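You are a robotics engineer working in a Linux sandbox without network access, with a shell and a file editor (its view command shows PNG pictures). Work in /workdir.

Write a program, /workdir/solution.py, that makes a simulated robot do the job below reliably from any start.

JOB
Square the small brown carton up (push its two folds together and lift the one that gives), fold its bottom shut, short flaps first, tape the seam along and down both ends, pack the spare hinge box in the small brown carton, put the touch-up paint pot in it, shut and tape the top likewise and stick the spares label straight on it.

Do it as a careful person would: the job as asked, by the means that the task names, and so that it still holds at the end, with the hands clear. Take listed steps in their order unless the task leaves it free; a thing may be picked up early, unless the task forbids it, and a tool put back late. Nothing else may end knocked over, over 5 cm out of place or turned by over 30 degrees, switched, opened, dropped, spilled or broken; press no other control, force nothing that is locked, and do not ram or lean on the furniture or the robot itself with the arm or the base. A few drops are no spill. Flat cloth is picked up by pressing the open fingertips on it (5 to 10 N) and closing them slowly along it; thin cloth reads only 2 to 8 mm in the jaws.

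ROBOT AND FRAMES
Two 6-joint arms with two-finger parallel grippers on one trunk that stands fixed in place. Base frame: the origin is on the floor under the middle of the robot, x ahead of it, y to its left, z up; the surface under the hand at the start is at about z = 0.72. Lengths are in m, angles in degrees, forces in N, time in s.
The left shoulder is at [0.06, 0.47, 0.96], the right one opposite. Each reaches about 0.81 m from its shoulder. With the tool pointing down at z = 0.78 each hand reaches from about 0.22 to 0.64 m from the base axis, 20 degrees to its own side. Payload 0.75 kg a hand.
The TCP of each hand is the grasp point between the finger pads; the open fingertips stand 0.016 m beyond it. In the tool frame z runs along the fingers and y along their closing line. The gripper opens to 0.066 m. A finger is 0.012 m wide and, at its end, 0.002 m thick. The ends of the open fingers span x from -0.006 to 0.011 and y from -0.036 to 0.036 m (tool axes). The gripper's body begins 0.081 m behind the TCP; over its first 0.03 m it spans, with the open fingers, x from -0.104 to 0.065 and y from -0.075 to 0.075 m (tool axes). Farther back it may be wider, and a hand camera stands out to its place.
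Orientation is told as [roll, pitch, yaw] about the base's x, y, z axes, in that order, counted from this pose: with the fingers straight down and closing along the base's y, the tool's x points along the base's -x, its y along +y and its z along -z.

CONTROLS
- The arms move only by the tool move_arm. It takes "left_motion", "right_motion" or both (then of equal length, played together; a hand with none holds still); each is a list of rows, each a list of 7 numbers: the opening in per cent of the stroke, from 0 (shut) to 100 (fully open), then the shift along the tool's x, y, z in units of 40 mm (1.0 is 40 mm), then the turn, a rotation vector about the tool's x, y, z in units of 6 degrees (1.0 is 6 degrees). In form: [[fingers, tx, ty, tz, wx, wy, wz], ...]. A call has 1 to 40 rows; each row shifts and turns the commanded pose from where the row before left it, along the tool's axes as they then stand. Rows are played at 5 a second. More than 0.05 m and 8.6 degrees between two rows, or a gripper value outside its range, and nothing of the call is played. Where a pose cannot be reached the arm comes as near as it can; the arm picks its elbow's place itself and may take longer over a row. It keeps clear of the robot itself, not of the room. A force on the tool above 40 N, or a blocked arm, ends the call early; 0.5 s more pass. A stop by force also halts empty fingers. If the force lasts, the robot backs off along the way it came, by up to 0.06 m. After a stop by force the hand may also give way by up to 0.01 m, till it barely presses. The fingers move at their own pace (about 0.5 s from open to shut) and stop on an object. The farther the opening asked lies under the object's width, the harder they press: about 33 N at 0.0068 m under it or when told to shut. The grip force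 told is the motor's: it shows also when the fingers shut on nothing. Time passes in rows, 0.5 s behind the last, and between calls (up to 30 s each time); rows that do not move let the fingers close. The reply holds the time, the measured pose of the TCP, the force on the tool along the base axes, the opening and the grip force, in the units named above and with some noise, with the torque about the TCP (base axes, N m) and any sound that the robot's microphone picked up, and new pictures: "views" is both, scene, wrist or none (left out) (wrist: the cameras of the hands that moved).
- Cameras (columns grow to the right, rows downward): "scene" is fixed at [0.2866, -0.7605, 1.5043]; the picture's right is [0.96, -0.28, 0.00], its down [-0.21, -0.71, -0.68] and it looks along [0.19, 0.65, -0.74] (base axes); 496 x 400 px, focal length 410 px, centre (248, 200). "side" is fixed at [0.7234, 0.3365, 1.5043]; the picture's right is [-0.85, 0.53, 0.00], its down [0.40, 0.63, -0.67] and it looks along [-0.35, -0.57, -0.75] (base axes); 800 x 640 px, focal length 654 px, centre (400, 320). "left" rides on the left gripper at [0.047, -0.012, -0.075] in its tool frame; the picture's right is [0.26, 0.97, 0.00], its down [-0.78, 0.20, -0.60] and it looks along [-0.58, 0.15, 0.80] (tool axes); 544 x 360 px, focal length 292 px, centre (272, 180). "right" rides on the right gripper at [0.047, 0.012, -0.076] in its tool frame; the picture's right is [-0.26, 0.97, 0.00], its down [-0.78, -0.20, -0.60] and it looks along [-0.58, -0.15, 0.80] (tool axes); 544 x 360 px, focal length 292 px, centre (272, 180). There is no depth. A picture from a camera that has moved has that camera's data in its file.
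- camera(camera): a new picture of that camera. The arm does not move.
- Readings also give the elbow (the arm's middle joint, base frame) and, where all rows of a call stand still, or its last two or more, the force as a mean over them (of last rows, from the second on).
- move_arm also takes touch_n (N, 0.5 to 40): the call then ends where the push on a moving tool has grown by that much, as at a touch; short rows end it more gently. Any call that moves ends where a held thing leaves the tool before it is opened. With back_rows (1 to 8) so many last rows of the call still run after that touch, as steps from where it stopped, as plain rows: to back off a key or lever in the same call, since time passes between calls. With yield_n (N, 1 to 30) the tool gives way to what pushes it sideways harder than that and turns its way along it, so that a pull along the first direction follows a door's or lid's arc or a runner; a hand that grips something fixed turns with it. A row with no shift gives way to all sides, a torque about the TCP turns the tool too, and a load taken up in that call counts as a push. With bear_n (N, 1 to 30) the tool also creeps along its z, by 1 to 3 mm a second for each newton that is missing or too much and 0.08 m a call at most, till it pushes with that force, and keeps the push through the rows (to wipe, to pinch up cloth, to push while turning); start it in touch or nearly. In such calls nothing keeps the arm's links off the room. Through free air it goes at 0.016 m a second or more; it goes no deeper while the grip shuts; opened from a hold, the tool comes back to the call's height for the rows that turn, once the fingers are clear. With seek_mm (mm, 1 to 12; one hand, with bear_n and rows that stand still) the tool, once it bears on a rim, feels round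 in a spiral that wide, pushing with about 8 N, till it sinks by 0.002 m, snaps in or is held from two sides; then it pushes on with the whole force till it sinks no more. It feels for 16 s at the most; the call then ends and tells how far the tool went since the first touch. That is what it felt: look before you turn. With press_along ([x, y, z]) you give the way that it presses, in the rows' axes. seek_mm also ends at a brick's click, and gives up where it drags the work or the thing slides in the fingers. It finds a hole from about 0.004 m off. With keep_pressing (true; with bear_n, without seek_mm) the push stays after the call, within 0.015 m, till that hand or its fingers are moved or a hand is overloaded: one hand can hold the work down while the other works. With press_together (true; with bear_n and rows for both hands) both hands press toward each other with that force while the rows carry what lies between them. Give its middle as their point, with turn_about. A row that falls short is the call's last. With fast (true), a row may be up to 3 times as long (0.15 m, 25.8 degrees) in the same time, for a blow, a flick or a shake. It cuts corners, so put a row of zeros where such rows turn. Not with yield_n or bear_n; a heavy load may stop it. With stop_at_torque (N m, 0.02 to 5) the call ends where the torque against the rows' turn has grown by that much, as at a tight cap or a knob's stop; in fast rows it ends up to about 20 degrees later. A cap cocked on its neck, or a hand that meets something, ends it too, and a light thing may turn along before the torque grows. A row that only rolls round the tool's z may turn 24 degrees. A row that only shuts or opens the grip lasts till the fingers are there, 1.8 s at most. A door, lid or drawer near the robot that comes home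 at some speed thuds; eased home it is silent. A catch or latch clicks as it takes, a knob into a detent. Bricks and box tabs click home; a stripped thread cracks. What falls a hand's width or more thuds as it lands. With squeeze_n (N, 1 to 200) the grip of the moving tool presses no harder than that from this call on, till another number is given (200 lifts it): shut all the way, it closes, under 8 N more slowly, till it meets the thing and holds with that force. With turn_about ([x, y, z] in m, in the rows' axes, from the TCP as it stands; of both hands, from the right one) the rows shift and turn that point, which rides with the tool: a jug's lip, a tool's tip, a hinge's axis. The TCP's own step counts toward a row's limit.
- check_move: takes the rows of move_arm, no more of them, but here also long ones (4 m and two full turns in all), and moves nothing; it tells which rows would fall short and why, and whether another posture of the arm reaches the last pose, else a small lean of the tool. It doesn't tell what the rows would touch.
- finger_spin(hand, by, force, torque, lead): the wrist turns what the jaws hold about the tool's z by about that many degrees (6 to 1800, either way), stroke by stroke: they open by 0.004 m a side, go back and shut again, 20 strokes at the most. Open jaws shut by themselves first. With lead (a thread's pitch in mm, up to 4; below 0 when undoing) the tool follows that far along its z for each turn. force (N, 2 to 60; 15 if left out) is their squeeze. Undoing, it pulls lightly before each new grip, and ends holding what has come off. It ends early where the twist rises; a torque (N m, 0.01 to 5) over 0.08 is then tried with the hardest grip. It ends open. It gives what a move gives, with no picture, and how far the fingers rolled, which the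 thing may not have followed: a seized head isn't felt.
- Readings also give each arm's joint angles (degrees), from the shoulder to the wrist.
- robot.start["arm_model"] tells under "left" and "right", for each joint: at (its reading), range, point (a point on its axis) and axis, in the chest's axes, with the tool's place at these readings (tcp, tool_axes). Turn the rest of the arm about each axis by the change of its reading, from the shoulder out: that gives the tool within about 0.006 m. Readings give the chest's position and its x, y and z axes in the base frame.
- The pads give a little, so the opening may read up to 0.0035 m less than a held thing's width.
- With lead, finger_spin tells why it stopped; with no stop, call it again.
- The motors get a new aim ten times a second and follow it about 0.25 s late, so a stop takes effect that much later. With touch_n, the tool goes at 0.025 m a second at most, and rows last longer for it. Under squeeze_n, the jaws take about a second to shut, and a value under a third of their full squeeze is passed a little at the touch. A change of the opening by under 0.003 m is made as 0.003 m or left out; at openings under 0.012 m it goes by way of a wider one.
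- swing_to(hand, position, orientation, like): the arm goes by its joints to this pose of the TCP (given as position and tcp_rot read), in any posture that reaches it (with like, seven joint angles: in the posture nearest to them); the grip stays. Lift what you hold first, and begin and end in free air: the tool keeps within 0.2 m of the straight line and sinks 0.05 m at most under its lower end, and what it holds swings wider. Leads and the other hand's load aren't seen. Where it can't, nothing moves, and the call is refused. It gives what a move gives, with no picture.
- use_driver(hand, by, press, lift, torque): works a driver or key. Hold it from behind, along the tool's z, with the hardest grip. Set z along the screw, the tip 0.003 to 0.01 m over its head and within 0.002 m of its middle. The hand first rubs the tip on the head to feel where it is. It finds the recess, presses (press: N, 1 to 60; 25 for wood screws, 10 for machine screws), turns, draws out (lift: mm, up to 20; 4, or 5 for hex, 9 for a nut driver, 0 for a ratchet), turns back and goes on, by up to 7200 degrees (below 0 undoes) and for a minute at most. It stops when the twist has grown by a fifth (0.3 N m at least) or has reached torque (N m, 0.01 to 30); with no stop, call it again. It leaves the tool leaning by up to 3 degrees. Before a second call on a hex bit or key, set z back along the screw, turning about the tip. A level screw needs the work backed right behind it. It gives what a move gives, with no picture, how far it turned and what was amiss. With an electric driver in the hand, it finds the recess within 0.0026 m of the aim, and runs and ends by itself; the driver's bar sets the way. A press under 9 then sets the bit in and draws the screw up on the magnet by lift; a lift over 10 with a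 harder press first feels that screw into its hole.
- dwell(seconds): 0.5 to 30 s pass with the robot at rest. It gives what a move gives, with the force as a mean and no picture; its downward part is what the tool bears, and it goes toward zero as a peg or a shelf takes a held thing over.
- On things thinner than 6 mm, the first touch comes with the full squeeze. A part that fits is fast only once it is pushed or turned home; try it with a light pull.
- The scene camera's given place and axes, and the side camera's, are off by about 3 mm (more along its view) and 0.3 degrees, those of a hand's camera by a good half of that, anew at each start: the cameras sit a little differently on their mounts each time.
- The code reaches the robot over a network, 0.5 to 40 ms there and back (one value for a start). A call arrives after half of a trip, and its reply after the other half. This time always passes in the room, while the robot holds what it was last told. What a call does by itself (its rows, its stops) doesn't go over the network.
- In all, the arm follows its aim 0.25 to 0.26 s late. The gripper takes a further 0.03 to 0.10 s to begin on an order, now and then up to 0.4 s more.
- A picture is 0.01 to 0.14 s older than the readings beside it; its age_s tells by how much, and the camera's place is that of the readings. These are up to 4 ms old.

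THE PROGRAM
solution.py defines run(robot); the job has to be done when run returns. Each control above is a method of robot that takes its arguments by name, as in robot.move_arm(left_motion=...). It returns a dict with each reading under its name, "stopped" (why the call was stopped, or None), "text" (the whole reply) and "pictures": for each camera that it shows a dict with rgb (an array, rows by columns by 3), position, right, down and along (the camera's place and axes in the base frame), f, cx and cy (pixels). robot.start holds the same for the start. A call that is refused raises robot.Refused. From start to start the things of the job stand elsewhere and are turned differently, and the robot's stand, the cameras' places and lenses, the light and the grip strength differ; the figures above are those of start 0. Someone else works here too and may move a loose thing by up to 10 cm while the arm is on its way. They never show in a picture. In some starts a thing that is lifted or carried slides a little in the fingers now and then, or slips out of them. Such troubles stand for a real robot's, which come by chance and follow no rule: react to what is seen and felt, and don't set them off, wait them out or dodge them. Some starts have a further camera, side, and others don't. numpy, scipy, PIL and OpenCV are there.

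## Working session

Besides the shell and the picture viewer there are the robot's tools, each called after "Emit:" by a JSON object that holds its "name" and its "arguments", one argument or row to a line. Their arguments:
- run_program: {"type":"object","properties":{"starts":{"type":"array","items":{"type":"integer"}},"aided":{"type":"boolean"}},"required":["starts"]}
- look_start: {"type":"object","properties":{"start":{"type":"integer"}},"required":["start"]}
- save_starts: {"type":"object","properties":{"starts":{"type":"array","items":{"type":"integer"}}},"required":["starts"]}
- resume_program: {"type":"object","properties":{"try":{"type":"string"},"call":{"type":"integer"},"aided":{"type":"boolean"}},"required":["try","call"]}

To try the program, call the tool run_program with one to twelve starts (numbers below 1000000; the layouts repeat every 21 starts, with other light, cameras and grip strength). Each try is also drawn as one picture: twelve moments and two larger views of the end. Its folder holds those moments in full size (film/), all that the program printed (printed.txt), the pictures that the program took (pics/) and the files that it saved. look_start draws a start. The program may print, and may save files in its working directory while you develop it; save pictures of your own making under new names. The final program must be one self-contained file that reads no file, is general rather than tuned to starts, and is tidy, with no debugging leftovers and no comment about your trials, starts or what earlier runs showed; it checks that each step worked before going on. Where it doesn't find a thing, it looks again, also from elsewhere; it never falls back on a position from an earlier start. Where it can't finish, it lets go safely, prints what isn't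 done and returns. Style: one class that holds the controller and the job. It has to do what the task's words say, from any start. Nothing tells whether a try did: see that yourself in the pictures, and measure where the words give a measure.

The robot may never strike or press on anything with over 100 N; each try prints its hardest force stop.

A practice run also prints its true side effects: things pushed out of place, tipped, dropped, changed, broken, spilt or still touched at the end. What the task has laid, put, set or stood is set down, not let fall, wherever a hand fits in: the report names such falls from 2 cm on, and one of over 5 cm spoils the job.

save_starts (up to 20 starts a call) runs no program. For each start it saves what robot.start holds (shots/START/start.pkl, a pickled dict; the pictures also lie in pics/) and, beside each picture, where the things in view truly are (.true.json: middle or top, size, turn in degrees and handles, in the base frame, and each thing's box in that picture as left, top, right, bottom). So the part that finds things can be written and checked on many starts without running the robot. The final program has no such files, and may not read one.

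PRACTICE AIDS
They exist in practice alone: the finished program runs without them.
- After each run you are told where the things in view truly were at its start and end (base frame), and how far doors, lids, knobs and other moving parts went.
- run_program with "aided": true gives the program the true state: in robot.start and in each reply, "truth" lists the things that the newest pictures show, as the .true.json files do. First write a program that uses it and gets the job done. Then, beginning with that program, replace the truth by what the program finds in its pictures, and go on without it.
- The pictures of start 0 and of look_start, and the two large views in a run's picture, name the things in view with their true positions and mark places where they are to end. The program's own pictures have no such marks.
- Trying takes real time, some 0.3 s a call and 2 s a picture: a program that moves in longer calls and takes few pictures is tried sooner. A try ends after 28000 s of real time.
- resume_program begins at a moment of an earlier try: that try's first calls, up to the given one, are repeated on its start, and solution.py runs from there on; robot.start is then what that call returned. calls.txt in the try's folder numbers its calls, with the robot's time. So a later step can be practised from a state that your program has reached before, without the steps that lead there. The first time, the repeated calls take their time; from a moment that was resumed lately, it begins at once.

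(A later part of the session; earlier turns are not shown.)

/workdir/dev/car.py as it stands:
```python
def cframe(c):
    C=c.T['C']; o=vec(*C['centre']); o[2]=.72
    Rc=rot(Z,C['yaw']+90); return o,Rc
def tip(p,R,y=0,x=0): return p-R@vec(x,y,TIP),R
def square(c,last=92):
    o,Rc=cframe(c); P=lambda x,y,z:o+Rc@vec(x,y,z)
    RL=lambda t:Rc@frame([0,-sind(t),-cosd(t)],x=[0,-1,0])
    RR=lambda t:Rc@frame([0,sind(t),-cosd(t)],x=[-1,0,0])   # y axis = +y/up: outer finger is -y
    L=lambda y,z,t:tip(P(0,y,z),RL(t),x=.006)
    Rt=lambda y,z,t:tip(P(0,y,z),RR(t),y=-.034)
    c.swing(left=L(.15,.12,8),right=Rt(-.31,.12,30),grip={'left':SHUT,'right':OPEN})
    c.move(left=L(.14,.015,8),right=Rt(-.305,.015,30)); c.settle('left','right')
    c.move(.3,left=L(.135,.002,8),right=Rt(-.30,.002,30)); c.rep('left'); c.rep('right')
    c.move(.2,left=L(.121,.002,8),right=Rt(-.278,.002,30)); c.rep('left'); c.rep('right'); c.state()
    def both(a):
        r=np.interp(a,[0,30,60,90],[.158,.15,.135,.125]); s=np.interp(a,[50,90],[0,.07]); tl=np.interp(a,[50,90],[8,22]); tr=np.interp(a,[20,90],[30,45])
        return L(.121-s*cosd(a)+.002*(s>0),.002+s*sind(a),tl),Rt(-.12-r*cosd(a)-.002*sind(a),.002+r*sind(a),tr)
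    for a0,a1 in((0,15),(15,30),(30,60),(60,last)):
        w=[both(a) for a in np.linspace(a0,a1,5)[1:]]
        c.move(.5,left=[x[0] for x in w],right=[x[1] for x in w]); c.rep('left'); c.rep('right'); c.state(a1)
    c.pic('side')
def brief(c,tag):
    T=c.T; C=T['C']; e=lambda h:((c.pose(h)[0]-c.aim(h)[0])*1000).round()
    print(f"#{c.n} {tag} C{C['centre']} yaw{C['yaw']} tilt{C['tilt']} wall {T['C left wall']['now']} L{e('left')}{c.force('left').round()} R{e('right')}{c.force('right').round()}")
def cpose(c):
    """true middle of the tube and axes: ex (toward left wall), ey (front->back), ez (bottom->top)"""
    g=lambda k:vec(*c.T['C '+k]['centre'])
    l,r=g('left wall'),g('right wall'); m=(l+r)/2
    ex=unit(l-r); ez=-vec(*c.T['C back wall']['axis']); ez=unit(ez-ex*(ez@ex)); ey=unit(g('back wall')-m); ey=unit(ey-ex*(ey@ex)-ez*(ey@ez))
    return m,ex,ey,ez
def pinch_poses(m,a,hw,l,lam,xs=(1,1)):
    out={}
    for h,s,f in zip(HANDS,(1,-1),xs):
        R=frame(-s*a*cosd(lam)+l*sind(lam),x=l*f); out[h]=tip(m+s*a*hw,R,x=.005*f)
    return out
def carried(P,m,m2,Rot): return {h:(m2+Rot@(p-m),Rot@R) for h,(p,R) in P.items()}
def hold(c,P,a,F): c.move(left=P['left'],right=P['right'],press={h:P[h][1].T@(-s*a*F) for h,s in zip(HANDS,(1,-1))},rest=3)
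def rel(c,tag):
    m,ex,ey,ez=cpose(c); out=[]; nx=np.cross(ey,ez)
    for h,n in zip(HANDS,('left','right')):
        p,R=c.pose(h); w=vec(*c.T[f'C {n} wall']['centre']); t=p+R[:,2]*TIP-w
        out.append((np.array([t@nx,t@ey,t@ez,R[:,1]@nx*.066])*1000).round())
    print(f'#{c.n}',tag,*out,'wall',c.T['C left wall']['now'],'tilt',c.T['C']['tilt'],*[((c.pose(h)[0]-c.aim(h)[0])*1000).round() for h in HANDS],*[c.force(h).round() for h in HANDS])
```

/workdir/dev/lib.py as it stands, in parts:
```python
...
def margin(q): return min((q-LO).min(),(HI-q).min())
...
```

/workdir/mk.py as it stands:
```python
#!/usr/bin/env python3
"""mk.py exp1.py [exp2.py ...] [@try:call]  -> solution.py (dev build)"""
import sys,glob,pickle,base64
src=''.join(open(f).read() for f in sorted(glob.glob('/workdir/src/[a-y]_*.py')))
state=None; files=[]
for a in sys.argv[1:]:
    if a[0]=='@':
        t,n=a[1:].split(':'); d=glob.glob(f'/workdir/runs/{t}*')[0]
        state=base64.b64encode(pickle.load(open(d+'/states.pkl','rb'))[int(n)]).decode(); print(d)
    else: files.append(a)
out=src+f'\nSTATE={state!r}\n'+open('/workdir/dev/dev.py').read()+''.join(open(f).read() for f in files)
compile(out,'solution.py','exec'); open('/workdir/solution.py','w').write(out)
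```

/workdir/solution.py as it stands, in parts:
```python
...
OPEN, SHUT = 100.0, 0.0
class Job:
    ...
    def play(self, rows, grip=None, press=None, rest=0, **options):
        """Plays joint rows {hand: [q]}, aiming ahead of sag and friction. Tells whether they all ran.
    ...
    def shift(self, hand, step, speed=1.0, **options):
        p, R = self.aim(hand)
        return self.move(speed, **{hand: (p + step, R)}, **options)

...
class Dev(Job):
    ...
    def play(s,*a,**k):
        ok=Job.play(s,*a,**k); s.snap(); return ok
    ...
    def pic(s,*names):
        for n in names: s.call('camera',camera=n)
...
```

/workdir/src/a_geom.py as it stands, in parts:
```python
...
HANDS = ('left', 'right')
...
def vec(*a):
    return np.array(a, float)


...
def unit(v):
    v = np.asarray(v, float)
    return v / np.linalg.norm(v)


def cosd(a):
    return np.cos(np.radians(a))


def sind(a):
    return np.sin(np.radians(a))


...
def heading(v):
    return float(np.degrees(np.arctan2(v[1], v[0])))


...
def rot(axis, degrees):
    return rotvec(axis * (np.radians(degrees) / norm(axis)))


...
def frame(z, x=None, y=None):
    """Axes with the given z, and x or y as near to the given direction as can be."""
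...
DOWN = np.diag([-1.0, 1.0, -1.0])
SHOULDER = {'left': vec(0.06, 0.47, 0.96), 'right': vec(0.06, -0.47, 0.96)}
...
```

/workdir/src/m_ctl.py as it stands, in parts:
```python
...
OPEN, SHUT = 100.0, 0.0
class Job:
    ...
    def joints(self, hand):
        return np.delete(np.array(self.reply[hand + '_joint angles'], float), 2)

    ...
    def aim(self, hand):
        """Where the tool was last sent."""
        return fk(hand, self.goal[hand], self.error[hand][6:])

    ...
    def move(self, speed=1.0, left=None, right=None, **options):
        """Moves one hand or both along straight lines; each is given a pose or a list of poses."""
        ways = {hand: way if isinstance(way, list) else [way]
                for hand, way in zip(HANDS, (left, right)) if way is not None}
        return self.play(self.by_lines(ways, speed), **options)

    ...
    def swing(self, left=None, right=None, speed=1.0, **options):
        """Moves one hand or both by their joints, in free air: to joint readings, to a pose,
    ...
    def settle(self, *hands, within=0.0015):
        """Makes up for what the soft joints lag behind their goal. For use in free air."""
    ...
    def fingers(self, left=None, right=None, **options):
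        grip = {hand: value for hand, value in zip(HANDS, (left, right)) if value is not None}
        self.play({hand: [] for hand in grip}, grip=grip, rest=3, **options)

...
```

```bash
cd /workdir && cat > dev/e17.py <<'E'
def experiment(c):
    m,ex,ey,ez=cpose(c); P={h:c.aim(h) for h in HANDS}
    for a in(25,50,62,68,74,85,100,115):
        c.move(.4,**carried(P,m,m,rot(ex,a))); rel(c,65+a)
        if c.T['C']['centre'][2]<.73: break
    print(c.joints('left'),c.joints('right'))
E
./mk.py dev/gun.py dev/car.py dev/e17.py @027:86 && ./dry.py | grep ERR
```

```text
/workdir/runs/027_start10
ERROR ['experiment:652', 'move:434', 'by_lines:379', 'solve:330'] RuntimeError('the left hand cannot reach [0.4   0.084 0.91 ] [ 27.  47. 102. 113.  90. 175.]')
```

Emit:
{"name": "resume_program", "arguments": {
  "try": "027_start10",
  "call": 86,
  "aided": true
}}

```text
start 10: the program ran to its end; ended at 160 s after 5 calls; force stops 0; side effects: spares carton right is still touched; spares carton left is still touched; picture: runs/028_start10/film.png
truly, at the start (base frame, m): small brown carton middle [0.42, -0.015, 0.722], turned -85.0 degrees; spare hinge box middle [0.453, -0.429, 0.741], turned -104.0 degrees; small brown carton inside top [0.375, -0.019, 0.808], turned -85.0 degrees; touch-up paint pot middle [0.56, -0.414, 0.748], turned -125.0 degrees; spares label middle [0.587, 0.168, 0.795], turned -119.0 degrees; small brown carton back wall middle [0.436, -0.184, 0.732], turned to 178.0 degrees (shut 90.0, open 0.0); small brown carton back top flap middle [0.529, -0.175, 0.732], turned to 0.0 degrees (shut 90.0, open 0.0); small brown carton back bottom flap middle [0.342, -0.192, 0.732], turned to 0.0 degrees (shut 90.0,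 open 0.0); small brown carton left bottom flap middle [0.327, 0.012, 0.729], turned to 0.0 degrees (shut 90.0, open 0.0); small brown carton front bottom flap middle [0.326, -0.023, 0.722], turned to 0.0 degrees (shut 90.0, open 0.0); small brown carton left wall middle [0.416, 0.02, 0.729], turned to 2.0 degrees (shut 90.0, open 0.0); red tape gun middle [0.434, -0.557, 0.749], turned -1.0 degrees; small brown carton left top flap middle [0.506, 0.029, 0.729], turned to 0.0 degrees (shut 90.0, open 0.0); carton leaflet middle [0.799, -0.185, 0.853], turned -92.0 degrees; small brown carton front top flap middle [0.513, -0.006, 0.722], turned to 0.0 degrees (shut 90.0, open 0.0)
truly, at the end (base frame, m): small brown carton middle [0.346, -0.028, 0.994], turned -89.0 degrees; spare hinge box middle [0.453, -0.429, 0.741], turned -104.0 degrees; small brown carton inside top [0.436, -0.026, 0.956], turned -89.0 degrees; touch-up paint pot middle [0.56, -0.414, 0.748], turned -125.0 degrees; spares label middle [0.587, 0.168, 0.795], turned -119.0 degrees; small brown carton left wall middle [0.399, 0.075, 0.929], turned to 76.1 degrees (shut 90.0, open 0.0); small brown carton right wall middle [0.402, -0.168, 0.928], turned to 76.1 degrees (shut 90.0, open 0.0); small brown carton left top flap middle [0.33, 0.075, 0.872], turned to 0.0 degrees (shut 90.0, open 0.0); small brown carton right top flap middle [0.333, -0.169, 0.871], turned to 0.2 degrees (shut 90.0, open 0.0); small brown carton left bottom flap middle [0.468, 0.076, 0.987], turned to 0.0 degrees (shut 90.0, open 0.0); small brown carton right bottom flap middle [0.471, -0.167, 0.986], turned to 1.0 degrees (shut 90.0, open 0.0); small brown carton back wall middle [0.454, -0.066, 0.864], turned to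 103.9 degrees (shut 90.0, open 0.0); small brown carton back top flap middle [0.382, -0.066, 0.804], turned to 0.0 degrees (shut 90.0, open 0.0); small brown carton back bottom flap middle [0.526, -0.065, 0.924], turned to 1.0 degrees (shut 90.0, open 0.0); small brown carton front top flap middle [0.274, -0.028, 0.934], turned to 0.5 degrees (shut 90.0, open 0.0); small brown carton front bottom flap middle [0.419, -0.027, 1.053], turned to 0.7 degrees (shut 90.0, open 0.0)
truly, parts that move: small brown carton back wall turns from 90 (shut) to 0 (open) degrees: 178 at the start, 84.7 to 178 on the way, 103.9 at the end; small brown carton back top flap turns from 90 (shut) to 0 (open) degrees: 0 at the start, 0 to 0 on the way, 0 at the end; small brown carton back bottom flap turns from 90 (shut) to 0 (open) degrees: 0 at the start, 0 to 1 on the way, 1 at the end; small brown carton left bottom flap turns from 90 (shut) to 0 (open) degrees: 0 at the start, 0 to 0 on the way, 0 at the end; small brown carton front bottom flap turns from 90 (shut) to 0 (open) degrees: 0 at the start, 0 to 0.8 on the way, 0.7 at the end; small brown carton left wall turns from 90 (shut) to 0 (open) degrees: 2 at the start, 2 to 95.3 on the way, 76.1 at the end; small brown carton left top flap turns from 90 (shut) to 0 (open) degrees: 0 at the start, 0 to 0 on the way, 0 at the end; small brown carton front top flap turns from 90 (shut) to 0 (open) degrees: 0 at the start, 0 to 0.5 on the way, 0.5 at the end
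#87 90 [-3. 16.  5.  0.] [-11.  11.   5.  -0.] wall 76.1 tilt 90 [8. 5. 3.] [ 3. -3.  1.] [-7. 14.  3.] [ -7. -14.   3.]
#88 115 [-3. 16.  6.  1.] [-11.  11.   6.  -0.] wall 76.1 tilt 116 [7. 5. 1.] [ 3. -3.  1.] [ 1. 10.  1.] [ 2. -9.  2.]
#89 127 [-3. 17.  6.  1.] [-11.  11.   6.  -0.] wall 76.1 tilt 128 [ 7.  5. -1.] [ 3. -3.  0.] [ 3. 11.  2.] [  3. -11.   2.]
#90 133 [-3. 16.  6.  0.] [-11.  12.   7.   0.] wall 76.1 tilt 134 [ 6.  5. -1.] [ 3. -3.  0.] [ 0. 12.  2.] [  2. -11.   2.]
#91 139 [-3. 16.  7.  1.] [-12.  12.   7.   0.] wall 76.1 tilt 140 [ 5.  4. -1.] [ 3. -3. -0.] [ 2. 11.  2.] [  2. -12.   2.]
ERROR ['experiment:652', 'move:434', 'by_lines:379', 'solve:330'] RuntimeError('the left hand cannot reach [0.4   0.084 0.91 ] [ 27.  47. 102. 113.  90. 175.]')
```

```bash
cd /workdir && cat > dev/e17.py <<'E'
def experiment(c):
    m,ex,ey,ez=cpose(c)
    g=m+ey*.012
    P=pinch_poses(g,ex,.1235,ez,8,(-1,-1)); A=pinch_poses(g,ex,.15,ez,8,(-1,-1))
    up=lambda P,d:{h:(p+Z*d,R) for h,(p,R) in P.items()}
    yaw=heading(ex)-90
    W=[up(P,.05)]+[carried(P,m,m+vec(-.04,-.04,.11),rot(Z,-yaw*min(1,a/30))@rot(ex,a)) for a in(15,30,40,44,48,55,65,90)]
    c.swing(**{h:[up(A,.12)[h],A[h],P[h]]+[w[h] for w in W] for h in HANDS},grip={'left':OPEN,'right':OPEN})
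    c.move(**A); c.settle(*HANDS); c.move(.3,**P)
    hold(c,P,ex,8); rel(c,'held')
    for w in W:
        c.move(.4,**w); rel(c,'roll')
        if abs(c.T['C left wall']['now']-89)>20: break
E
./mk.py dev/gun.py dev/car.py dev/e17.py @019:71 && ./dry.py | grep ERR
```

```text
/workdir/runs/019_start10
```

Emit:
{"name": "resume_program", "arguments": {
  "try": "019_start10",
  "call": 71,
  "aided": true
}}

```text
start 10: the program ran to its end; ended at 155 s after 16 calls; force stops 0; side effects: spares carton right is still touched; spares carton left is still touched; picture: runs/029_start10/film.png
truly, at the start (base frame, m): small brown carton middle [0.42, -0.015, 0.722], turned -85.0 degrees; spare hinge box middle [0.453, -0.429, 0.741], turned -104.0 degrees; small brown carton inside top [0.375, -0.019, 0.808], turned -85.0 degrees; touch-up paint pot middle [0.56, -0.414, 0.748], turned -125.0 degrees; spares label middle [0.587, 0.168, 0.795], turned -119.0 degrees; small brown carton back wall middle [0.436, -0.184, 0.732], turned to 178.0 degrees (shut 90.0, open 0.0); small brown carton back top flap middle [0.529, -0.175, 0.732], turned to 0.0 degrees (shut 90.0, open 0.0); small brown carton back bottom flap middle [0.342, -0.192, 0.732], turned to 0.0 degrees (shut 90.0, open 0.0); small brown carton left bottom flap middle [0.327, 0.012, 0.729], turned to 0.0 degrees (shut 90.0, open 0.0); small brown carton front bottom flap middle [0.326, -0.023, 0.722], turned to 0.0 degrees (shut 90.0, open 0.0); small brown carton left wall middle [0.416, 0.02, 0.729], turned to 2.0 degrees (shut 90.0, open 0.0); red tape gun middle [0.434, -0.557, 0.749], turned -1.0 degrees; small brown carton left top flap middle [0.506, 0.029, 0.729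], turned to 0.0 degrees (shut 90.0, open 0.0); carton leaflet middle [0.799, -0.185, 0.853], turned -92.0 degrees; small brown carton front top flap middle [0.513, -0.006, 0.722], turned to 0.0 degrees (shut 90.0, open 0.0)
truly, at the end (base frame, m): small brown carton middle [0.309, -0.051, 0.921], turned -90.0 degrees; spare hinge box middle [0.453, -0.429, 0.741], turned -104.0 degrees; small brown carton inside top [0.395, -0.051, 0.967], turned -90.0 degrees; touch-up paint pot middle [0.56, -0.414, 0.748], turned -125.0 degrees; spares label middle [0.587, 0.168, 0.795], turned -119.0 degrees; small brown carton right wall middle [0.396, -0.173, 0.922], turned to 89.9 degrees (shut 90.0, open 0.0); small brown carton left wall middle [0.395, 0.071, 0.923], turned to 89.9 degrees (shut 90.0, open 0.0); small brown carton right bottom flap middle [0.394, -0.173, 1.012], turned to 1.0 degrees (shut 90.0, open 0.0); small brown carton left bottom flap middle [0.394, 0.07, 1.013], turned to 0.0 degrees (shut 90.0, open 0.0); small brown carton left top flap middle [0.397, 0.071, 0.834], turned to 0.0 degrees (shut 90.0, open 0.0); small brown carton right top flap middle [0.398, -0.172, 0.832], turned to 0.2 degrees (shut 90.0, open 0.0); small brown carton back wall middle [0.483, -0.051, 0.924], turned to 90.1 degrees (shut 90.0, open 0.0); small brown carton back bottom flap middle [0.48, -0.052, 1.018], turned to 1.0 degrees (shut 90.0, open 0.0); small brown carton back top flap middle [0.484, -0.05, 0.83], turned to 0.0 degrees (shut 90.0, open 0.0); small brown carton front bottom flap middle [0.308, -0.052, 1.015], turned to 0.8 degrees (shut 90.0, open 0.0); small brown carton front top flap middle [0.311, -0.051, 0.827], turned to 0.5 degrees (shut 90.0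, open 0.0)
truly, parts that move: small brown carton back wall turns from 90 (shut) to 0 (open) degrees: 178 at the start, 84.7 to 178 on the way, 90.1 at the end; small brown carton back top flap turns from 90 (shut) to 0 (open) degrees: 0 at the start, 0 to 0 on the way, 0 at the end; small brown carton back bottom flap turns from 90 (shut) to 0 (open) degrees: 0 at the start, 0 to 1 on the way, 1 at the end; small brown carton left bottom flap turns from 90 (shut) to 0 (open) degrees: 0 at the start, 0 to 0 on the way, 0 at the end; small brown carton front bottom flap turns from 90 (shut) to 0 (open) degrees: 0 at the start, 0 to 0.8 on the way, 0.8 at the end; small brown carton left wall turns from 90 (shut) to 0 (open) degrees: 2 at the start, 2 to 95.3 on the way, 89.9 at the end; small brown carton left top flap turns from 90 (shut) to 0 (open) degrees: 0 at the start, 0 to 0 on the way, 0 at the end; small brown carton front top flap turns from 90 (shut) to 0 (open) degrees: 0 at the start, 0 to 0.5 on the way, 0.5 at the end
#78 held [ 2. 13. -1.  0.] [-4. 11. -5.  0.] wall 89.9 tilt 0 [5. 4. 1.] [ 4. -2. -1.] [-7. 14.  1.] [  5. -10.  -0.]
#79 roll [ 3. 13. -1. -1.] [-4. 11. -4.  2.] wall 91.0 tilt 1 [2. 4. 1.] [ 1. -2. -6.] [  2.   7. -10.] [13. -9. -8.]
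#80 roll [ 3. 13. -1.  0.] [-4. 10. -3. -0.] wall 89.9 tilt 15 [ 7.  7. -1.] [-0.  0. -1.] [-2. 12. -8.] [ 8. -9. -7.]
#81 roll [ 2. 12. -0.  2.] [-6. 10. -3. -1.] wall 88.6 tilt 30 [-1.  1.  1.] [ 4. -4.  0.] [-6. 13.  3.] [  7. -10.  -7.]
#82 roll [ 2. 12. -1.  1.] [-6. 10. -3. -1.] wall 89.1 tilt 39 [ 1.  3. -0.] [ 2. -3. -0.] [-4. 13. -0.] [ -1. -11.  -6.]
#83 roll [ 2. 12. -1.  1.] [-5.  9. -3. -1.] wall 89.3 tilt 44 [ 1.  3. -0.] [ 1. -2. -0.] [-6. 14.  0.] [ -2. -13.  -7.]
#84 roll [ 3. 12. -0.  1.] [-5.  9. -3. -1.] wall 89.3 tilt 48 [ 2.  4. -0.] [ 1. -2.  0.] [-6. 14.  0.] [ -2. -11.  -4.]
#85 roll [ 3. 12. -1.  1.] [-6. 10. -3. -0.] wall 89.5 tilt 54 [ 3.  5. -0.] [ 0. -1.  2.] [-7. 14.  3.] [ -6. -12.  -1.]
#86 roll [ 3. 11. -0.  0.] [-5.  9. -2. -0.] wall 89.8 tilt 64 [ 1.  4. -0.] [-1. -2. -1.] [-6. 14.  2.] [ -6. -11.   3.]
#87 roll [ 2. 12. -0.  0.] [-5.  9. -2.  0.] wall 89.9 tilt 89 [ 1.  4. -0.] [-1. -1. -0.] [-8. 15.  4.] [ -8. -12.   2.]
```

```bash
cd /workdir
cat > dev/sq.py <<'E'
def tall(c):
    o,Rc=cframe(c)
    P=lambda x,y,z:o+Rc@vec(x,y,z)
    L=lambda y,z,t=18:tip(P(-.025,y,z),Rc@frame([0,-sind(t),-cosd(t)],x=[-1,0,0]),y=.033)
    Rt=lambda y,z,t=0:tip(P(-.01,y,z),Rc@frame([0,sind(t),-cosd(t)],x=[0,-1,0]),x=-.005)
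    LF,RF=.12,-.293
    def push(F,a=0): return {'left':L(0,0)[1].T@Rc@vec(0,-F*cosd(a),-F*sind(a))}
    c.swing(left=[L(LF+.012,.12),L(LF,0),L(-.04,.24,45)],right=Rt(RF-.012,.12),grip={'left':OPEN,'right':OPEN})
    c.move(left=L(LF+.01,.015),right=Rt(RF-.012,.015)); c.settle(*HANDS)
    c.move(.2,left=L(LF+.01,-.002),right=Rt(RF-.01,.004)); brief(c,'planted')
    o=o+Rc@vec(0,.01,0)
    c.move(.2,right=Rt(RF,.004),press={'right':vec(-4,0,0)},rest=2); brief(c,'push')
    c.move(.2,right=Rt(RF,-.002),rest=1); brief(c,'plant')
    c.move(.2,left=L(LF,.0),press=push(5),rest=2); c.move(.15,left=L(LF,.025),rest=1); brief(c,'lift')
    for F in(8,11,14,17,20):
        c.play({'left':[c.goal['left']],'right':[c.goal['right']]},press=dict(push(F,3),right=vec(-F*.7,0,0)),rest=3); brief(c,F)
        if c.T['C left wall']['now']>4: break
    else: return False
    c.pic('side')
    def arc(a,s=0):
        t=np.interp(a,[10,40,90,135],[18,40,45,30]); r=np.interp(a,[10,40,90],[.24,.222,.205])
        return L(-.12+s+r*cosd(a)+.0035*sind(a),r*sind(a)-.0035*cosd(a)+.003,t)
    c.move(.3,left=[arc(a) for a in(12,18)],press=dict(push(3,15),right=vec(-3,0,0)),rest=1); brief(c,18)
    c.move(.4,left=[arc(a) for a in(28,40)],press={h:np.zeros(3) for h in HANDS}); brief(c,40)
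    c.move(.3,right=Rt(RF,.012,10)); brief(c,'unplant')
    s=.12
    c.move(.4,left=[arc(40+50*k/4,s*k/4) for k in(1,2,3,4)],right=[Rt(RF+s*k/4,.012+.005*k,10+9*k) for k in(1,2,3,4)]); brief(c,90); c.pic('side')
    c.move(.8,right=[Rt(RF+s-.04,.05,45),Rt(RF+s-.2,.2,20)])
    for a in(105,120,135):
        c.move(.4,left=[arc(a-7,s),arc(a,s)]); brief(c,a)
    c.pic('side')
    for a in(120,105,90):
        c.move(.4,left=[arc(a+7,s),arc(a,s)]); brief(c,a)
    c.move(.6,left=arc(80,s)); c.shift('left',vec(0,.03,.05)); brief(c,'free')
    return True
E
cat > dev/e16.py <<'E'
def experiment(c):
    tall(c)
E
./mk.py dev/gun.py dev/car.py dev/sq.py dev/e16.py @009:26 && sed -i "s/else: return False/else: pass/" solution.py && ./dry.py | grep ERR; ./mk.py dev/gun.py dev/car.py dev/sq.py dev/e16.py @009:26; python3 -c "
import numpy as np
exec(open('src/a_geom.py').read()); print(frame([0,-sind(18),-cosd(18)],x=[-1,0,0]))"
```

```text
/workdir/runs/009_start10
ERROR ['experiment:685', 'tall:678', 'move:434', 'by_lines:379', 'solve:330'] RuntimeError('the left hand cannot reach [ 0.405 -0.133  0.929] None')
/workdir/runs/009_start10
[[-1.          0.          0.        ]
 [ 0.          0.95105652 -0.30901699]
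 [ 0.         -0.30901699 -0.95105652]]
```

```bash
cd /workdir && sed -i 's/\[18,40,45,30\]/[18,40,45,52]/; s/s=.12$/s=.14/' dev/sq.py && ./mk.py dev/gun.py dev/car.py dev/sq.py dev/e16.py @009:26 && sed -i "s/else: return False/else: pass/" solution.py && ./dry.py | grep ERR; ./mk.py dev/gun.py dev/car.py dev/sq.py dev/e16.py @009:26
```

```text
/workdir/runs/009_start10
/workdir/runs/009_start10
```

Emit:
{"name": "resume_program", "arguments": {
  "try": "009_start10",
  "call": 26,
  "aided": true
}}

```text
start 10: the program ran to its end; ended at 54 s after 14 calls; force stops 0; side effects: spares carton is still touched; spares carton back is still touched; picture: runs/030_start10/film.png
truly, at the start (base frame, m): small brown carton middle [0.42, -0.015, 0.722], turned -85.0 degrees; spare hinge box middle [0.453, -0.429, 0.741], turned -104.0 degrees; small brown carton inside top [0.375, -0.019, 0.808], turned -85.0 degrees; touch-up paint pot middle [0.56, -0.414, 0.748], turned -125.0 degrees; spares label middle [0.587, 0.168, 0.795], turned -119.0 degrees; small brown carton back wall middle [0.436, -0.184, 0.732], turned to 178.0 degrees (shut 90.0, open 0.0); small brown carton back top flap middle [0.529, -0.175, 0.732], turned to 0.0 degrees (shut 90.0, open 0.0); small brown carton back bottom flap middle [0.342, -0.192, 0.732], turned to 0.0 degrees (shut 90.0, open 0.0); small brown carton left bottom flap middle [0.327, 0.012, 0.729], turned to 0.0 degrees (shut 90.0, open 0.0); small brown carton front bottom flap middle [0.326, -0.023, 0.722], turned to 0.0 degrees (shut 90.0, open 0.0); small brown carton left wall middle [0.416, 0.02, 0.729], turned to 2.0 degrees (shut 90.0, open 0.0); red tape gun middle [0.434, -0.557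, 0.749], turned -1.0 degrees; small brown carton left top flap middle [0.506, 0.029, 0.729], turned to 0.0 degrees (shut 90.0, open 0.0); carton leaflet middle [0.799, -0.185, 0.853], turned -92.0 degrees; small brown carton front top flap middle [0.513, -0.006, 0.722], turned to 0.0 degrees (shut 90.0, open 0.0)
truly, at the end (base frame, m): small brown carton middle [0.422, -0.007, 0.741], turned -85.0 degrees; spare hinge box middle [0.453, -0.429, 0.741], turned -104.0 degrees; small brown carton inside top [0.378, -0.019, 0.828], turned -85.0 degrees; touch-up paint pot middle [0.56, -0.414, 0.748], turned -125.0 degrees; spares label middle [0.587, 0.168, 0.795], turned -119.0 degrees; small brown carton left wall middle [0.419, 0.027, 0.751], turned to 2.0 degrees (shut 90.0, open 0.0); small brown carton left bottom flap middle [0.329, 0.019, 0.751], turned to 0.0 degrees (shut 90.0, open 0.0); small brown carton right wall middle [0.44, -0.211, 0.726], turned to 2.0 degrees (shut 90.0, open 0.0); small brown carton front bottom flap middle [0.328, -0.016, 0.742], turned to 0.1 degrees (shut 90.0, open 0.0); small brown carton right bottom flap middle [0.35, -0.219, 0.727], turned to 0.0 degrees (shut 90.0, open 0.0); small brown carton back wall middle [0.437, -0.177, 0.736], turned to 178.0 degrees (shut 90.0, open 0.0); small brown carton left top flap middle [0.508, 0.035, 0.751], turned to 0.0 degrees (shut 90.0, open 0.0); small brown carton right top flap middle [0.53, -0.203, 0.726], turned to 0.3 degrees (shut 90.0, open 0.0); small brown carton back bottom flap middle [0.344, -0.185, 0.737], turned to 0.0 degrees (shut 90.0, open 0.0); small brown carton front top flap middle [0.515, 0.001, 0.74], turned to -1.7 degrees (shut 90.0, open 0.0); small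 brown carton back top flap middle [0.53, -0.168, 0.736], turned to 0.0 degrees (shut 90.0, open 0.0)
truly, parts that move: small brown carton back wall turns from 90 (shut) to 0 (open) degrees: 178 at the start, 178 to 178 on the way, 178 at the end; small brown carton back top flap turns from 90 (shut) to 0 (open) degrees: 0 at the start, 0 to 0 on the way, 0 at the end; small brown carton back bottom flap turns from 90 (shut) to 0 (open) degrees: 0 at the start, 0 to 0 on the way, 0 at the end; small brown carton left bottom flap turns from 90 (shut) to 0 (open) degrees: 0 at the start, 0 to 0 on the way, 0 at the end; small brown carton front bottom flap turns from 90 (shut) to 0 (open) degrees: 0 at the start, 0 to 0.1 on the way, 0.1 at the end; small brown carton left wall turns from 90 (shut) to 0 (open) degrees: 2 at the start, 2 to 2 on the way, 2 at the end; small brown carton left top flap turns from 90 (shut) to 0 (open) degrees: 0 at the start, 0 to 0 on the way, 0 at the end; small brown carton front top flap turns from 90 (shut) to 0 (open) degrees: 0 at the start, -1.7 to 0 on the way, -1.7 at the end
#31 planted C[0.42, -0.015, 0.722] yaw-85.0 tilt0 wall 2.0 L[-1. -1.  3.][-10.   9.  11.] R[-1. -0. -0.][-2. -1.  3.]
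#32 push C[0.421, -0.007, 0.722] yaw-85.0 tilt0 wall 2.0 L[-1. -0.  3.][-9.  9. 10.] R[0. 1. 1.][-6. -7.  4.]
#33 plant C[0.42, -0.006, 0.726] yaw-85.0 tilt2 wall 2.0 L[-1. -0.  3.][-7.  9. 11.] R[1. 1. 2.][-9. -8.  7.]
#35 lift C[0.42, -0.007, 0.739] yaw-85.0 tilt5 wall 2.0 L[-3. -5. -2.][ 5. -3. -8.] R[1. 1. 2.][-10.  -9.  11.]
#36 8 C[0.421, -0.007, 0.74] yaw-85.0 tilt5 wall 2.0 L[-3. -5. -1.][ 8. -1. -6.] R[1. 1. 2.][-4. -8. 10.]
#37 11 C[0.421, -0.007, 0.741] yaw-85.0 tilt5 wall 2.0 L[-3. -5. -1.][ 5.  4. -4.] R[1. 1. 2.][ -4. -11.  10.]
#38 14 C[0.421, -0.007, 0.741] yaw-85.0 tilt5 wall 2.0 L[-2. -5. -0.][ 1. 12. -5.] R[1. 1. 2.][-10. -17.   8.]
#39 17 C[0.421, -0.007, 0.741] yaw-85.0 tilt5 wall 2.0 L[-2. -5. -0.][-0. 15. -5.] R[1. 1. 2.][ -7. -17.   9.]
#40 20 C[0.422, -0.007, 0.741] yaw-85.0 tilt5 wall 2.0 L[-1. -6.  0.][ 0. 17. -4.] R[2. 1. 2.][ -6. -20.  11.]
```

```bash
cd /workdir
python3 - <<'E'
s=open('dev/sq.py').read()
s=s.replace("""    L=lambda y,z,t=18:tip(P(-.025,y,z),Rc@frame([0,-sind(t),-cosd(t)],x=[-1,0,0]),y=.033)
""","""    L=lambda y,z,t=40:tip(P(-.02,y,z),Rc@rot(Z,20)@frame([0,-sind(t),-cosd(t)],x=[-1,0,0]),y=.002)
""")
s=s.replace("Rt=lambda y,z,t=0:","Rt=lambda y,z,t=8:").replace("grip={'left':OPEN,'right':OPEN}","grip={'left':SHUT,'right':OPEN}")
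s=s.replace("LF,RF=.12,-.293","LF,RF=.123,-.292").replace("right=Rt(RF-.01,.004))","right=Rt(RF-.01,.006))").replace("right=Rt(RF,.004),press","right=Rt(RF,.006),press")
s=s.replace("""    c.move(.2,right=Rt(RF,-.002),rest=1); brief(c,'plant')
    c.move(.2,left=L(LF,.0),press=push(5),rest=2); c.move(.15,left=L(LF,.025),rest=1); brief(c,'lift')
""","""    c.move(.2,left=L(LF,-.001),right=Rt(RF,.006),press=dict(push(7),right=vec(-7,0,0)),rest=2); c.move(.15,left=L(LF,.025),rest=1); brief(c,'lift')
""").replace("in(8,11,14,17,20)","in(10,13,16,19,22)").replace("vec(-F*.7,0,0)","Rt(0,0)[1].T@Rc@vec(0,F,0)")
s=s.replace("[18,40,45,52]","[40,45,48,52]").replace("[.24,.222,.205]","[.24,.228,.215]")
open('dev/sq.py','w').write(s)
E
./mk.py dev/gun.py dev/car.py dev/sq.py dev/e16.py @009:26 && sed -i "s/else: return False/else: pass/" solution.py && ./dry.py | grep ERR; ./mk.py dev/gun.py dev/car.py dev/sq.py dev/e16.py @009:26
```

```text
/workdir/runs/009_start10
/workdir/runs/009_start10
```

Emit:
{"name": "resume_program", "arguments": {
  "try": "009_start10",
  "call": 26,
  "aided": true
}}

```text
start 10: the program ran to its end; ended at 75 s after 27 calls; force stops 0; side effects: none; picture: runs/031_start10/film.png
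truly, at the start (base frame, m): small brown carton middle [0.42, -0.015, 0.722], turned -85.0 degrees; spare hinge box middle [0.453, -0.429, 0.741], turned -104.0 degrees; small brown carton inside top [0.375, -0.019, 0.808], turned -85.0 degrees; touch-up paint pot middle [0.56, -0.414, 0.748], turned -125.0 degrees; spares label middle [0.587, 0.168, 0.795], turned -119.0 degrees; small brown carton back wall middle [0.436, -0.184, 0.732], turned to 178.0 degrees (shut 90.0, open 0.0); small brown carton back top flap middle [0.529, -0.175, 0.732], turned to 0.0 degrees (shut 90.0, open 0.0); small brown carton back bottom flap middle [0.342, -0.192, 0.732], turned to 0.0 degrees (shut 90.0, open 0.0); small brown carton left bottom flap middle [0.327, 0.012, 0.729], turned to 0.0 degrees (shut 90.0, open 0.0); small brown carton front bottom flap middle [0.326, -0.023, 0.722], turned to 0.0 degrees (shut 90.0, open 0.0); small brown carton left wall middle [0.416, 0.02, 0.729], turned to 2.0 degrees (shut 90.0, open 0.0); red tape gun middle [0.434, -0.557, 0.749], turned -1.0 degrees; small brown carton left top flap middle [0.506, 0.029, 0.729], turned to 0.0 degrees (shut 90.0, open 0.0); carton leaflet middle [0.799, -0.185, 0.853], turned -92.0 degrees; small brown carton front top flap middle [0.513, -0.006, 0.722], turned to 0.0 degrees (shut 90.0, open 0.0)
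truly, at the end (base frame, m): small brown carton middle [0.423, -0.075, 0.722], turned -71.0 degrees; spare hinge box middle [0.453, -0.43, 0.741], turned -104.0 degrees; small brown carton inside top [0.381, -0.089, 0.809], turned -71.0 degrees; touch-up paint pot middle [0.56, -0.414, 0.748], turned -125.0 degrees; spares label middle [0.587, 0.168, 0.795], turned -119.0 degrees; small brown carton back bottom flap middle [0.383, -0.243, 0.813], turned to 0.1 degrees (shut 90.0, open 0.0); small brown carton right bottom flap middle [0.402, -0.287, 0.766], turned to 0.1 degrees (shut 90.0, open 0.0); small brown carton back wall middle [0.471, -0.212, 0.813], turned to 149.1 degrees (shut 90.0, open 0.0); small brown carton right wall middle [0.487, -0.258, 0.766], turned to 30.9 degrees (shut 90.0, open 0.0); small brown carton back top flap middle [0.56, -0.181, 0.814], turned to -1.1 degrees (shut 90.0, open 0.0); small brown carton right top flap middle [0.572, -0.228, 0.766], turned to 1.0 degrees (shut 90.0, open 0.0); small brown carton left wall middle [0.407, -0.029, 0.769], turned to 30.9 degrees (shut 90.0, open 0.0); small brown carton left top flap middle [0.492, 0.0, 0.769], turned to -0.4 degrees (shut 90.0, open 0.0); red tape gun middle [0.434, -0.557, 0.749], turned -1.0 degrees; small brown carton left bottom flap middle [0.322, -0.059, 0.769], turned to 0.2 degrees (shut 90.0, open 0.0); small brown carton front top flap middle [0.512, -0.044, 0.722], turned to 0.7 degrees (shut 90.0, open 0.0)
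truly, parts that move: small brown carton back wall turns from 90 (shut) to 0 (open) degrees: 178 at the start, 79.8 to 178 on the way, 149.1 at the end; small brown carton back top flap turns from 90 (shut) to 0 (open) degrees: 0 at the start, -2.4 to 0 on the way, -1.1 at the end; small brown carton back bottom flap turns from 90 (shut) to 0 (open) degrees: 0 at the start, 0 to 0.1 on the way, 0.1 at the end; small brown carton left bottom flap turns from 90 (shut) to 0 (open) degrees: 0 at the start, 0 to 0.2 on the way, 0.2 at the end; small brown carton front bottom flap turns from 90 (shut) to 0 (open) degrees: 0 at the start, -0.1 to 0 on the way, -0.1 at the end; small brown carton left wall turns from 90 (shut) to 0 (open) degrees: 2 at the start, 2 to 100.2 on the way, 30.9 at the end; small brown carton left top flap turns from 90 (shut) to 0 (open) degrees: 0 at the start, -0.8 to 0 on the way, -0.4 at the end; small brown carton front top flap turns from 90 (shut) to 0 (open) degrees: 0 at the start, -6.9 to 1.1 on the way, 0.7 at the end
#32 planted C[0.42, -0.015, 0.722] yaw-85.0 tilt0 wall 2.0 L[ 1. -1.  2.][-7.  7. 10.] R[-1. -2.  1.][-5. -2.  4.]
#33 push C[0.421, -0.007, 0.722] yaw-85.0 tilt0 wall 2.0 L[ 3. -0.  2.][-5.  6.  9.] R[3. 1. 4.][-7. -7.  2.]
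#35 lift C[0.418, -0.008, 0.737] yaw-84.0 tilt4 wall 2.0 L[-2. -2. -1.][ 5.  4. -9.] R[5. 1. 4.][-2. -8.  2.]
#36 10 C[0.418, -0.008, 0.737] yaw-84.0 tilt5 wall 3.6 L[-2. -2.  0.][ 4.  7. -9.] R[4. 2. 4.][ -5. -13.   1.]
#37 13 C[0.419, -0.008, 0.736] yaw-85.0 tilt5 wall 5.1 L[-1. -3.  1.][ 5. 11. -5.] R[4. 2. 4.][ -6. -19.   2.]
#39 18 C[0.422, -0.007, 0.758] yaw-86.0 tilt10 wall 4.6 L[  4.  13. -12.][ 0. 11. -8.] R[2. 6. 4.][ -6. -17.   3.]
#40 40 C[0.44, -0.025, 0.798] yaw-89.0 tilt39 wall 39.3 L[25. 21.  8.][-1. 13.  4.] R[ 3. 10.  5.][ -1. -11.   2.]
#41 unplant C[0.425, -0.042, 0.799] yaw-85.0 tilt39 wall 38.2 L[4. 3. 8.][-4.  5. -0.] R[ 3. -3.  1.][ 8.  1. -4.]
#42 90 C[0.431, 0.006, 0.843] yaw-87.0 tilt85 wall 84.6 L[14.  4. 23.][-4.  8. 14.] R[ 13. -20.   2.][ -6. -12.   5.]
#45 105 C[0.433, -0.026, 0.842] yaw93.0 tilt100 wall 100.2 L[ 1. -7. 27.][-3.  4. 13.] R[-3. -1.  2.][ 2.  0. -5.]
#46 120 C[0.436, -0.131, 0.829] yaw-70.0 tilt62 wall 62.0 L[ 0.  1. -2.][-6.  8.  2.] R[-3. -1.  2.][ 2. -0. -5.]
#47 135 C[0.446, -0.147, 0.834] yaw-70.0 tilt68 wall 67.7 L[ 2.  2. -1.][-7. 10.  1.] R[-3. -1.  3.][ 1.  0. -6.]
#49 120 C[0.441, -0.133, 0.826] yaw-70.0 tilt60 wall 59.6 L[ -5.  -1. -11.][  7. -10.  -5.] R[-2. -1.  3.][ 3.  2. -5.]
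#50 105 C[0.423, -0.075, 0.722] yaw-71.0 tilt0 wall 30.9 L[-3. -1. -6.][ 6. -8. -4.] R[-2. -1.  4.][ 2.  0. -3.]
#51 90 C[0.423, -0.075, 0.722] yaw-71.0 tilt0 wall 30.9 L[-3. -2. -4.][ 6. -8. -4.] R[-2. -1.  4.][ 2.  0. -4.]
#53 free C[0.423, -0.075, 0.722] yaw-71.0 tilt0 wall 30.9 L[-2.  0. -5.][ 4. -3. -4.] R[-1. -1.  5.][ 2.  0. -3.]
```

```bash
cd /workdir
cat >> dev/car.py <<'E'
def standing(c):
    g=lambda k:vec(*c.T['C '+k]['centre'])
    l,r=g('left wall'),g('right wall'); m=(l+r)/2; a=unit((r-l)*vec(1,1,0))
    return m,a
E
cat > dev/e18.py <<'E'
def experiment(c):
    m,ex,ey,ez=cpose(c); P={h:c.aim(h) for h in HANDS}
    E=carried(P,m,vec(.37,-.07,.856),np.eye(3))
    c.move(.4,**E); c.move(.3,**{h:(p+Y*s*.03,R) for s,(h,(p,R)) in zip((1,-1),E.items())},press={h:np.zeros(3) for h in HANDS}); c.state('down')
    c.move(**{h:(p+vec(0,s*.08,.2),R) for s,(h,(p,R)) in zip((1,-1),E.items())})
    m,a=standing(c); o=vec(m[0],m[1],.72); b=np.cross(Z,a)
    G={'left':(o-a*.1215+b*.02+Z*.25,frame(-Z*cosd(10)-b*sind(10),x=b)),'right':(o+a*.1215-b*.02+Z*.25,frame(-Z*cosd(30)+b*sind(30),x=b))}
    turn=-heading(a); end=vec(.39,-.05,.72)
    W=[carried(G,o,o+(end-o)*f+Z*.008,rot(Z,turn*f)) for f in np.linspace(0,1,7)]+[carried(G,o,end,rot(Z,turn))]
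    back=lambda P,d:{h:(p-R[:,2]*d,R) for h,(p,R) in P.items()}
    U={h:(p+Z*.05+(SHOULDER[h]-p)*vec(.04,.04,0)*0,R) for h,(p,R) in G.items()}
    c.swing(**{h:[U[h],G[h]]+[w[h] for w in W] for h in HANDS},grip={'left':OPEN,'right':OPEN})
    c.move(.6,**G); c.settle(*HANDS); c.fingers(SHUT,SHUT); c.state('grip'); c.pic('side')
    c.move(.5,**{h:[w[h] for w in W] for h in HANDS}); c.state('turned'); c.fingers(OPEN,OPEN); c.state('open')
    c.move(.6,**back(W[-1],.06)); c.swing(left=(vec(.3,.25,1.05),DOWN))
    m,a=standing(c); print(m,a); o=vec(m[0],m[1],.72); b=np.cross(Z,a)
    def F(s,ang,r=.05):
        R=frame(-Z*cosd(15)+b*sind(15),x=-b)
        return tip(o+Z*(.183+r*cosd(ang))+s*a*(.12-r*sind(ang))+(s*a*cosd(ang)+Z*sind(ang))*.005,R)
    c.swing(right=[(F(1,-20)[0]+Z*.06,F(1,0)[1]),F(1,-20),F(1,130)],grip={'right':SHUT})
    c.move(.6,right=F(1,-20,.06))
    for t in(45,90,110,130,145):
        c.move(.5,right=[F(1,t-20),F(1,t-10),F(1,t)]); c.state(t)
        if t>=90:
            c.move(.5,right=[F(1,t-20),F(1,t-45),F(1,t-70)]); c.state('  released')
    c.pic('side')
E
./mk.py dev/gun.py dev/car.py dev/e18.py @029:87 && ./dry.py | grep ERR
```

```text
/workdir/runs/029_start10
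ERROR ['experiment:664', 'swing:447', 'posture:350'] RuntimeError('the left hand cannot reach [0.415 0.071 1.02 ] []')
```

```bash
cd /workdir && python3 - <<'E'
s=open('dev/e18.py').read()
s=s.replace("vec(.37,-.07,.856)","vec(.35,-.05,.856)")
s=s.replace("U={h:(p+Z*.05+(SHOULDER[h]-p)*vec(.04,.04,0)*0,R) for h,(p,R) in G.items()}","U={h:(p+Z*.05,rot(b,-20*(h=='left'))@R) for h,(p,R) in G.items()}")
s=s.replace("o-a*.1215+b*.02","o-a*.1215+b*.0")
open('dev/e18.py','w').write(s)
E
./mk.py dev/gun.py dev/car.py dev/e18.py @029:87 && sed -i "s/    m,a=standing(c); o=vec(m\[0\],m\[1\],.72); b=np.cross(Z,a)/    m,a=vec(.35,-.05,0),-Y; o=vec(m[0],m[1],.72); b=np.cross(Z,a)/; s/m,a=standing(c); print/m,a=vec(.39,-.05,0),X; print/" solution.py && ./dry.py | grep ERR; python3 -c "
exec(open('src/a_geom.py').read()); print(rot(X,-20)@-Z)"
```

```text
/workdir/runs/029_start10
ERROR ['experiment:664', 'swing:447', 'posture:350'] RuntimeError('the right hand cannot reach [ 0.33  -0.172  1.02 ] [(-290, array([  59.,   -2.,  105.,  -25.,   63., -106.])), (-295, array([ 59.,  -2., 105., 155., -65.,  74.]))]')
[ 0.         -0.34202014 -0.93969262]
```

```bash
cd /workdir && sed -i 's/frame(-Z\*cosd(30)+b\*sind(30),x=b))}/frame(-Z*cosd(30)+b*sind(30),x=-b))}/; s/frame(-Z\*cosd(10)-b\*sind(10),x=b))/frame(-Z*cosd(10)-b*sind(10),x=-b))/' dev/e18.py && ./mk.py dev/gun.py dev/car.py dev/e18.py @029:87 && sed -i "s/    m,a=standing(c); o=vec(m\[0\],m\[1\],.72); b=np.cross(Z,a)/    m,a=vec(.35,-.05,0),-Y; o=vec(m[0],m[1],.72); b=np.cross(Z,a)/; s/m,a=standing(c); print/m,a=vec(.39,-.05,0),X; print/" solution.py && ./dry.py | grep ERR;  ./mk.py dev/gun.py dev/car.py dev/e18.py @029:87
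```

```text
/workdir/runs/029_start10
ERROR ['experiment:672', 'swing:447', 'posture:350'] RuntimeError('the right hand cannot reach [ 0.532 -0.054  1.024] []')
/workdir/runs/029_start10
```

```bash
cd /workdir && sed -i 's/F(1,/F(-1,/g; s/R=frame(-Z\*cosd(15)+b\*sind(15),x=-b)/R=frame(-Z*cosd(10)+b*sind(10),x=-b)/' dev/e18.py && ./mk.py dev/gun.py dev/car.py dev/e18.py @029:87 && sed -i "s/    m,a=standing(c); o=vec(m\[0\],m\[1\],.72); b=np.cross(Z,a)/    m,a=vec(.35,-.05,0),-Y; o=vec(m[0],m[1],.72); b=np.cross(Z,a)/; s/m,a=standing(c); print/m,a=vec(.39,-.05,0),X; print/" solution.py && ./dry.py | grep ERR;  ./mk.py dev/gun.py dev/car.py dev/e18.py @029:87
```

```text
/workdir/runs/029_start10
/workdir/runs/029_start10
```

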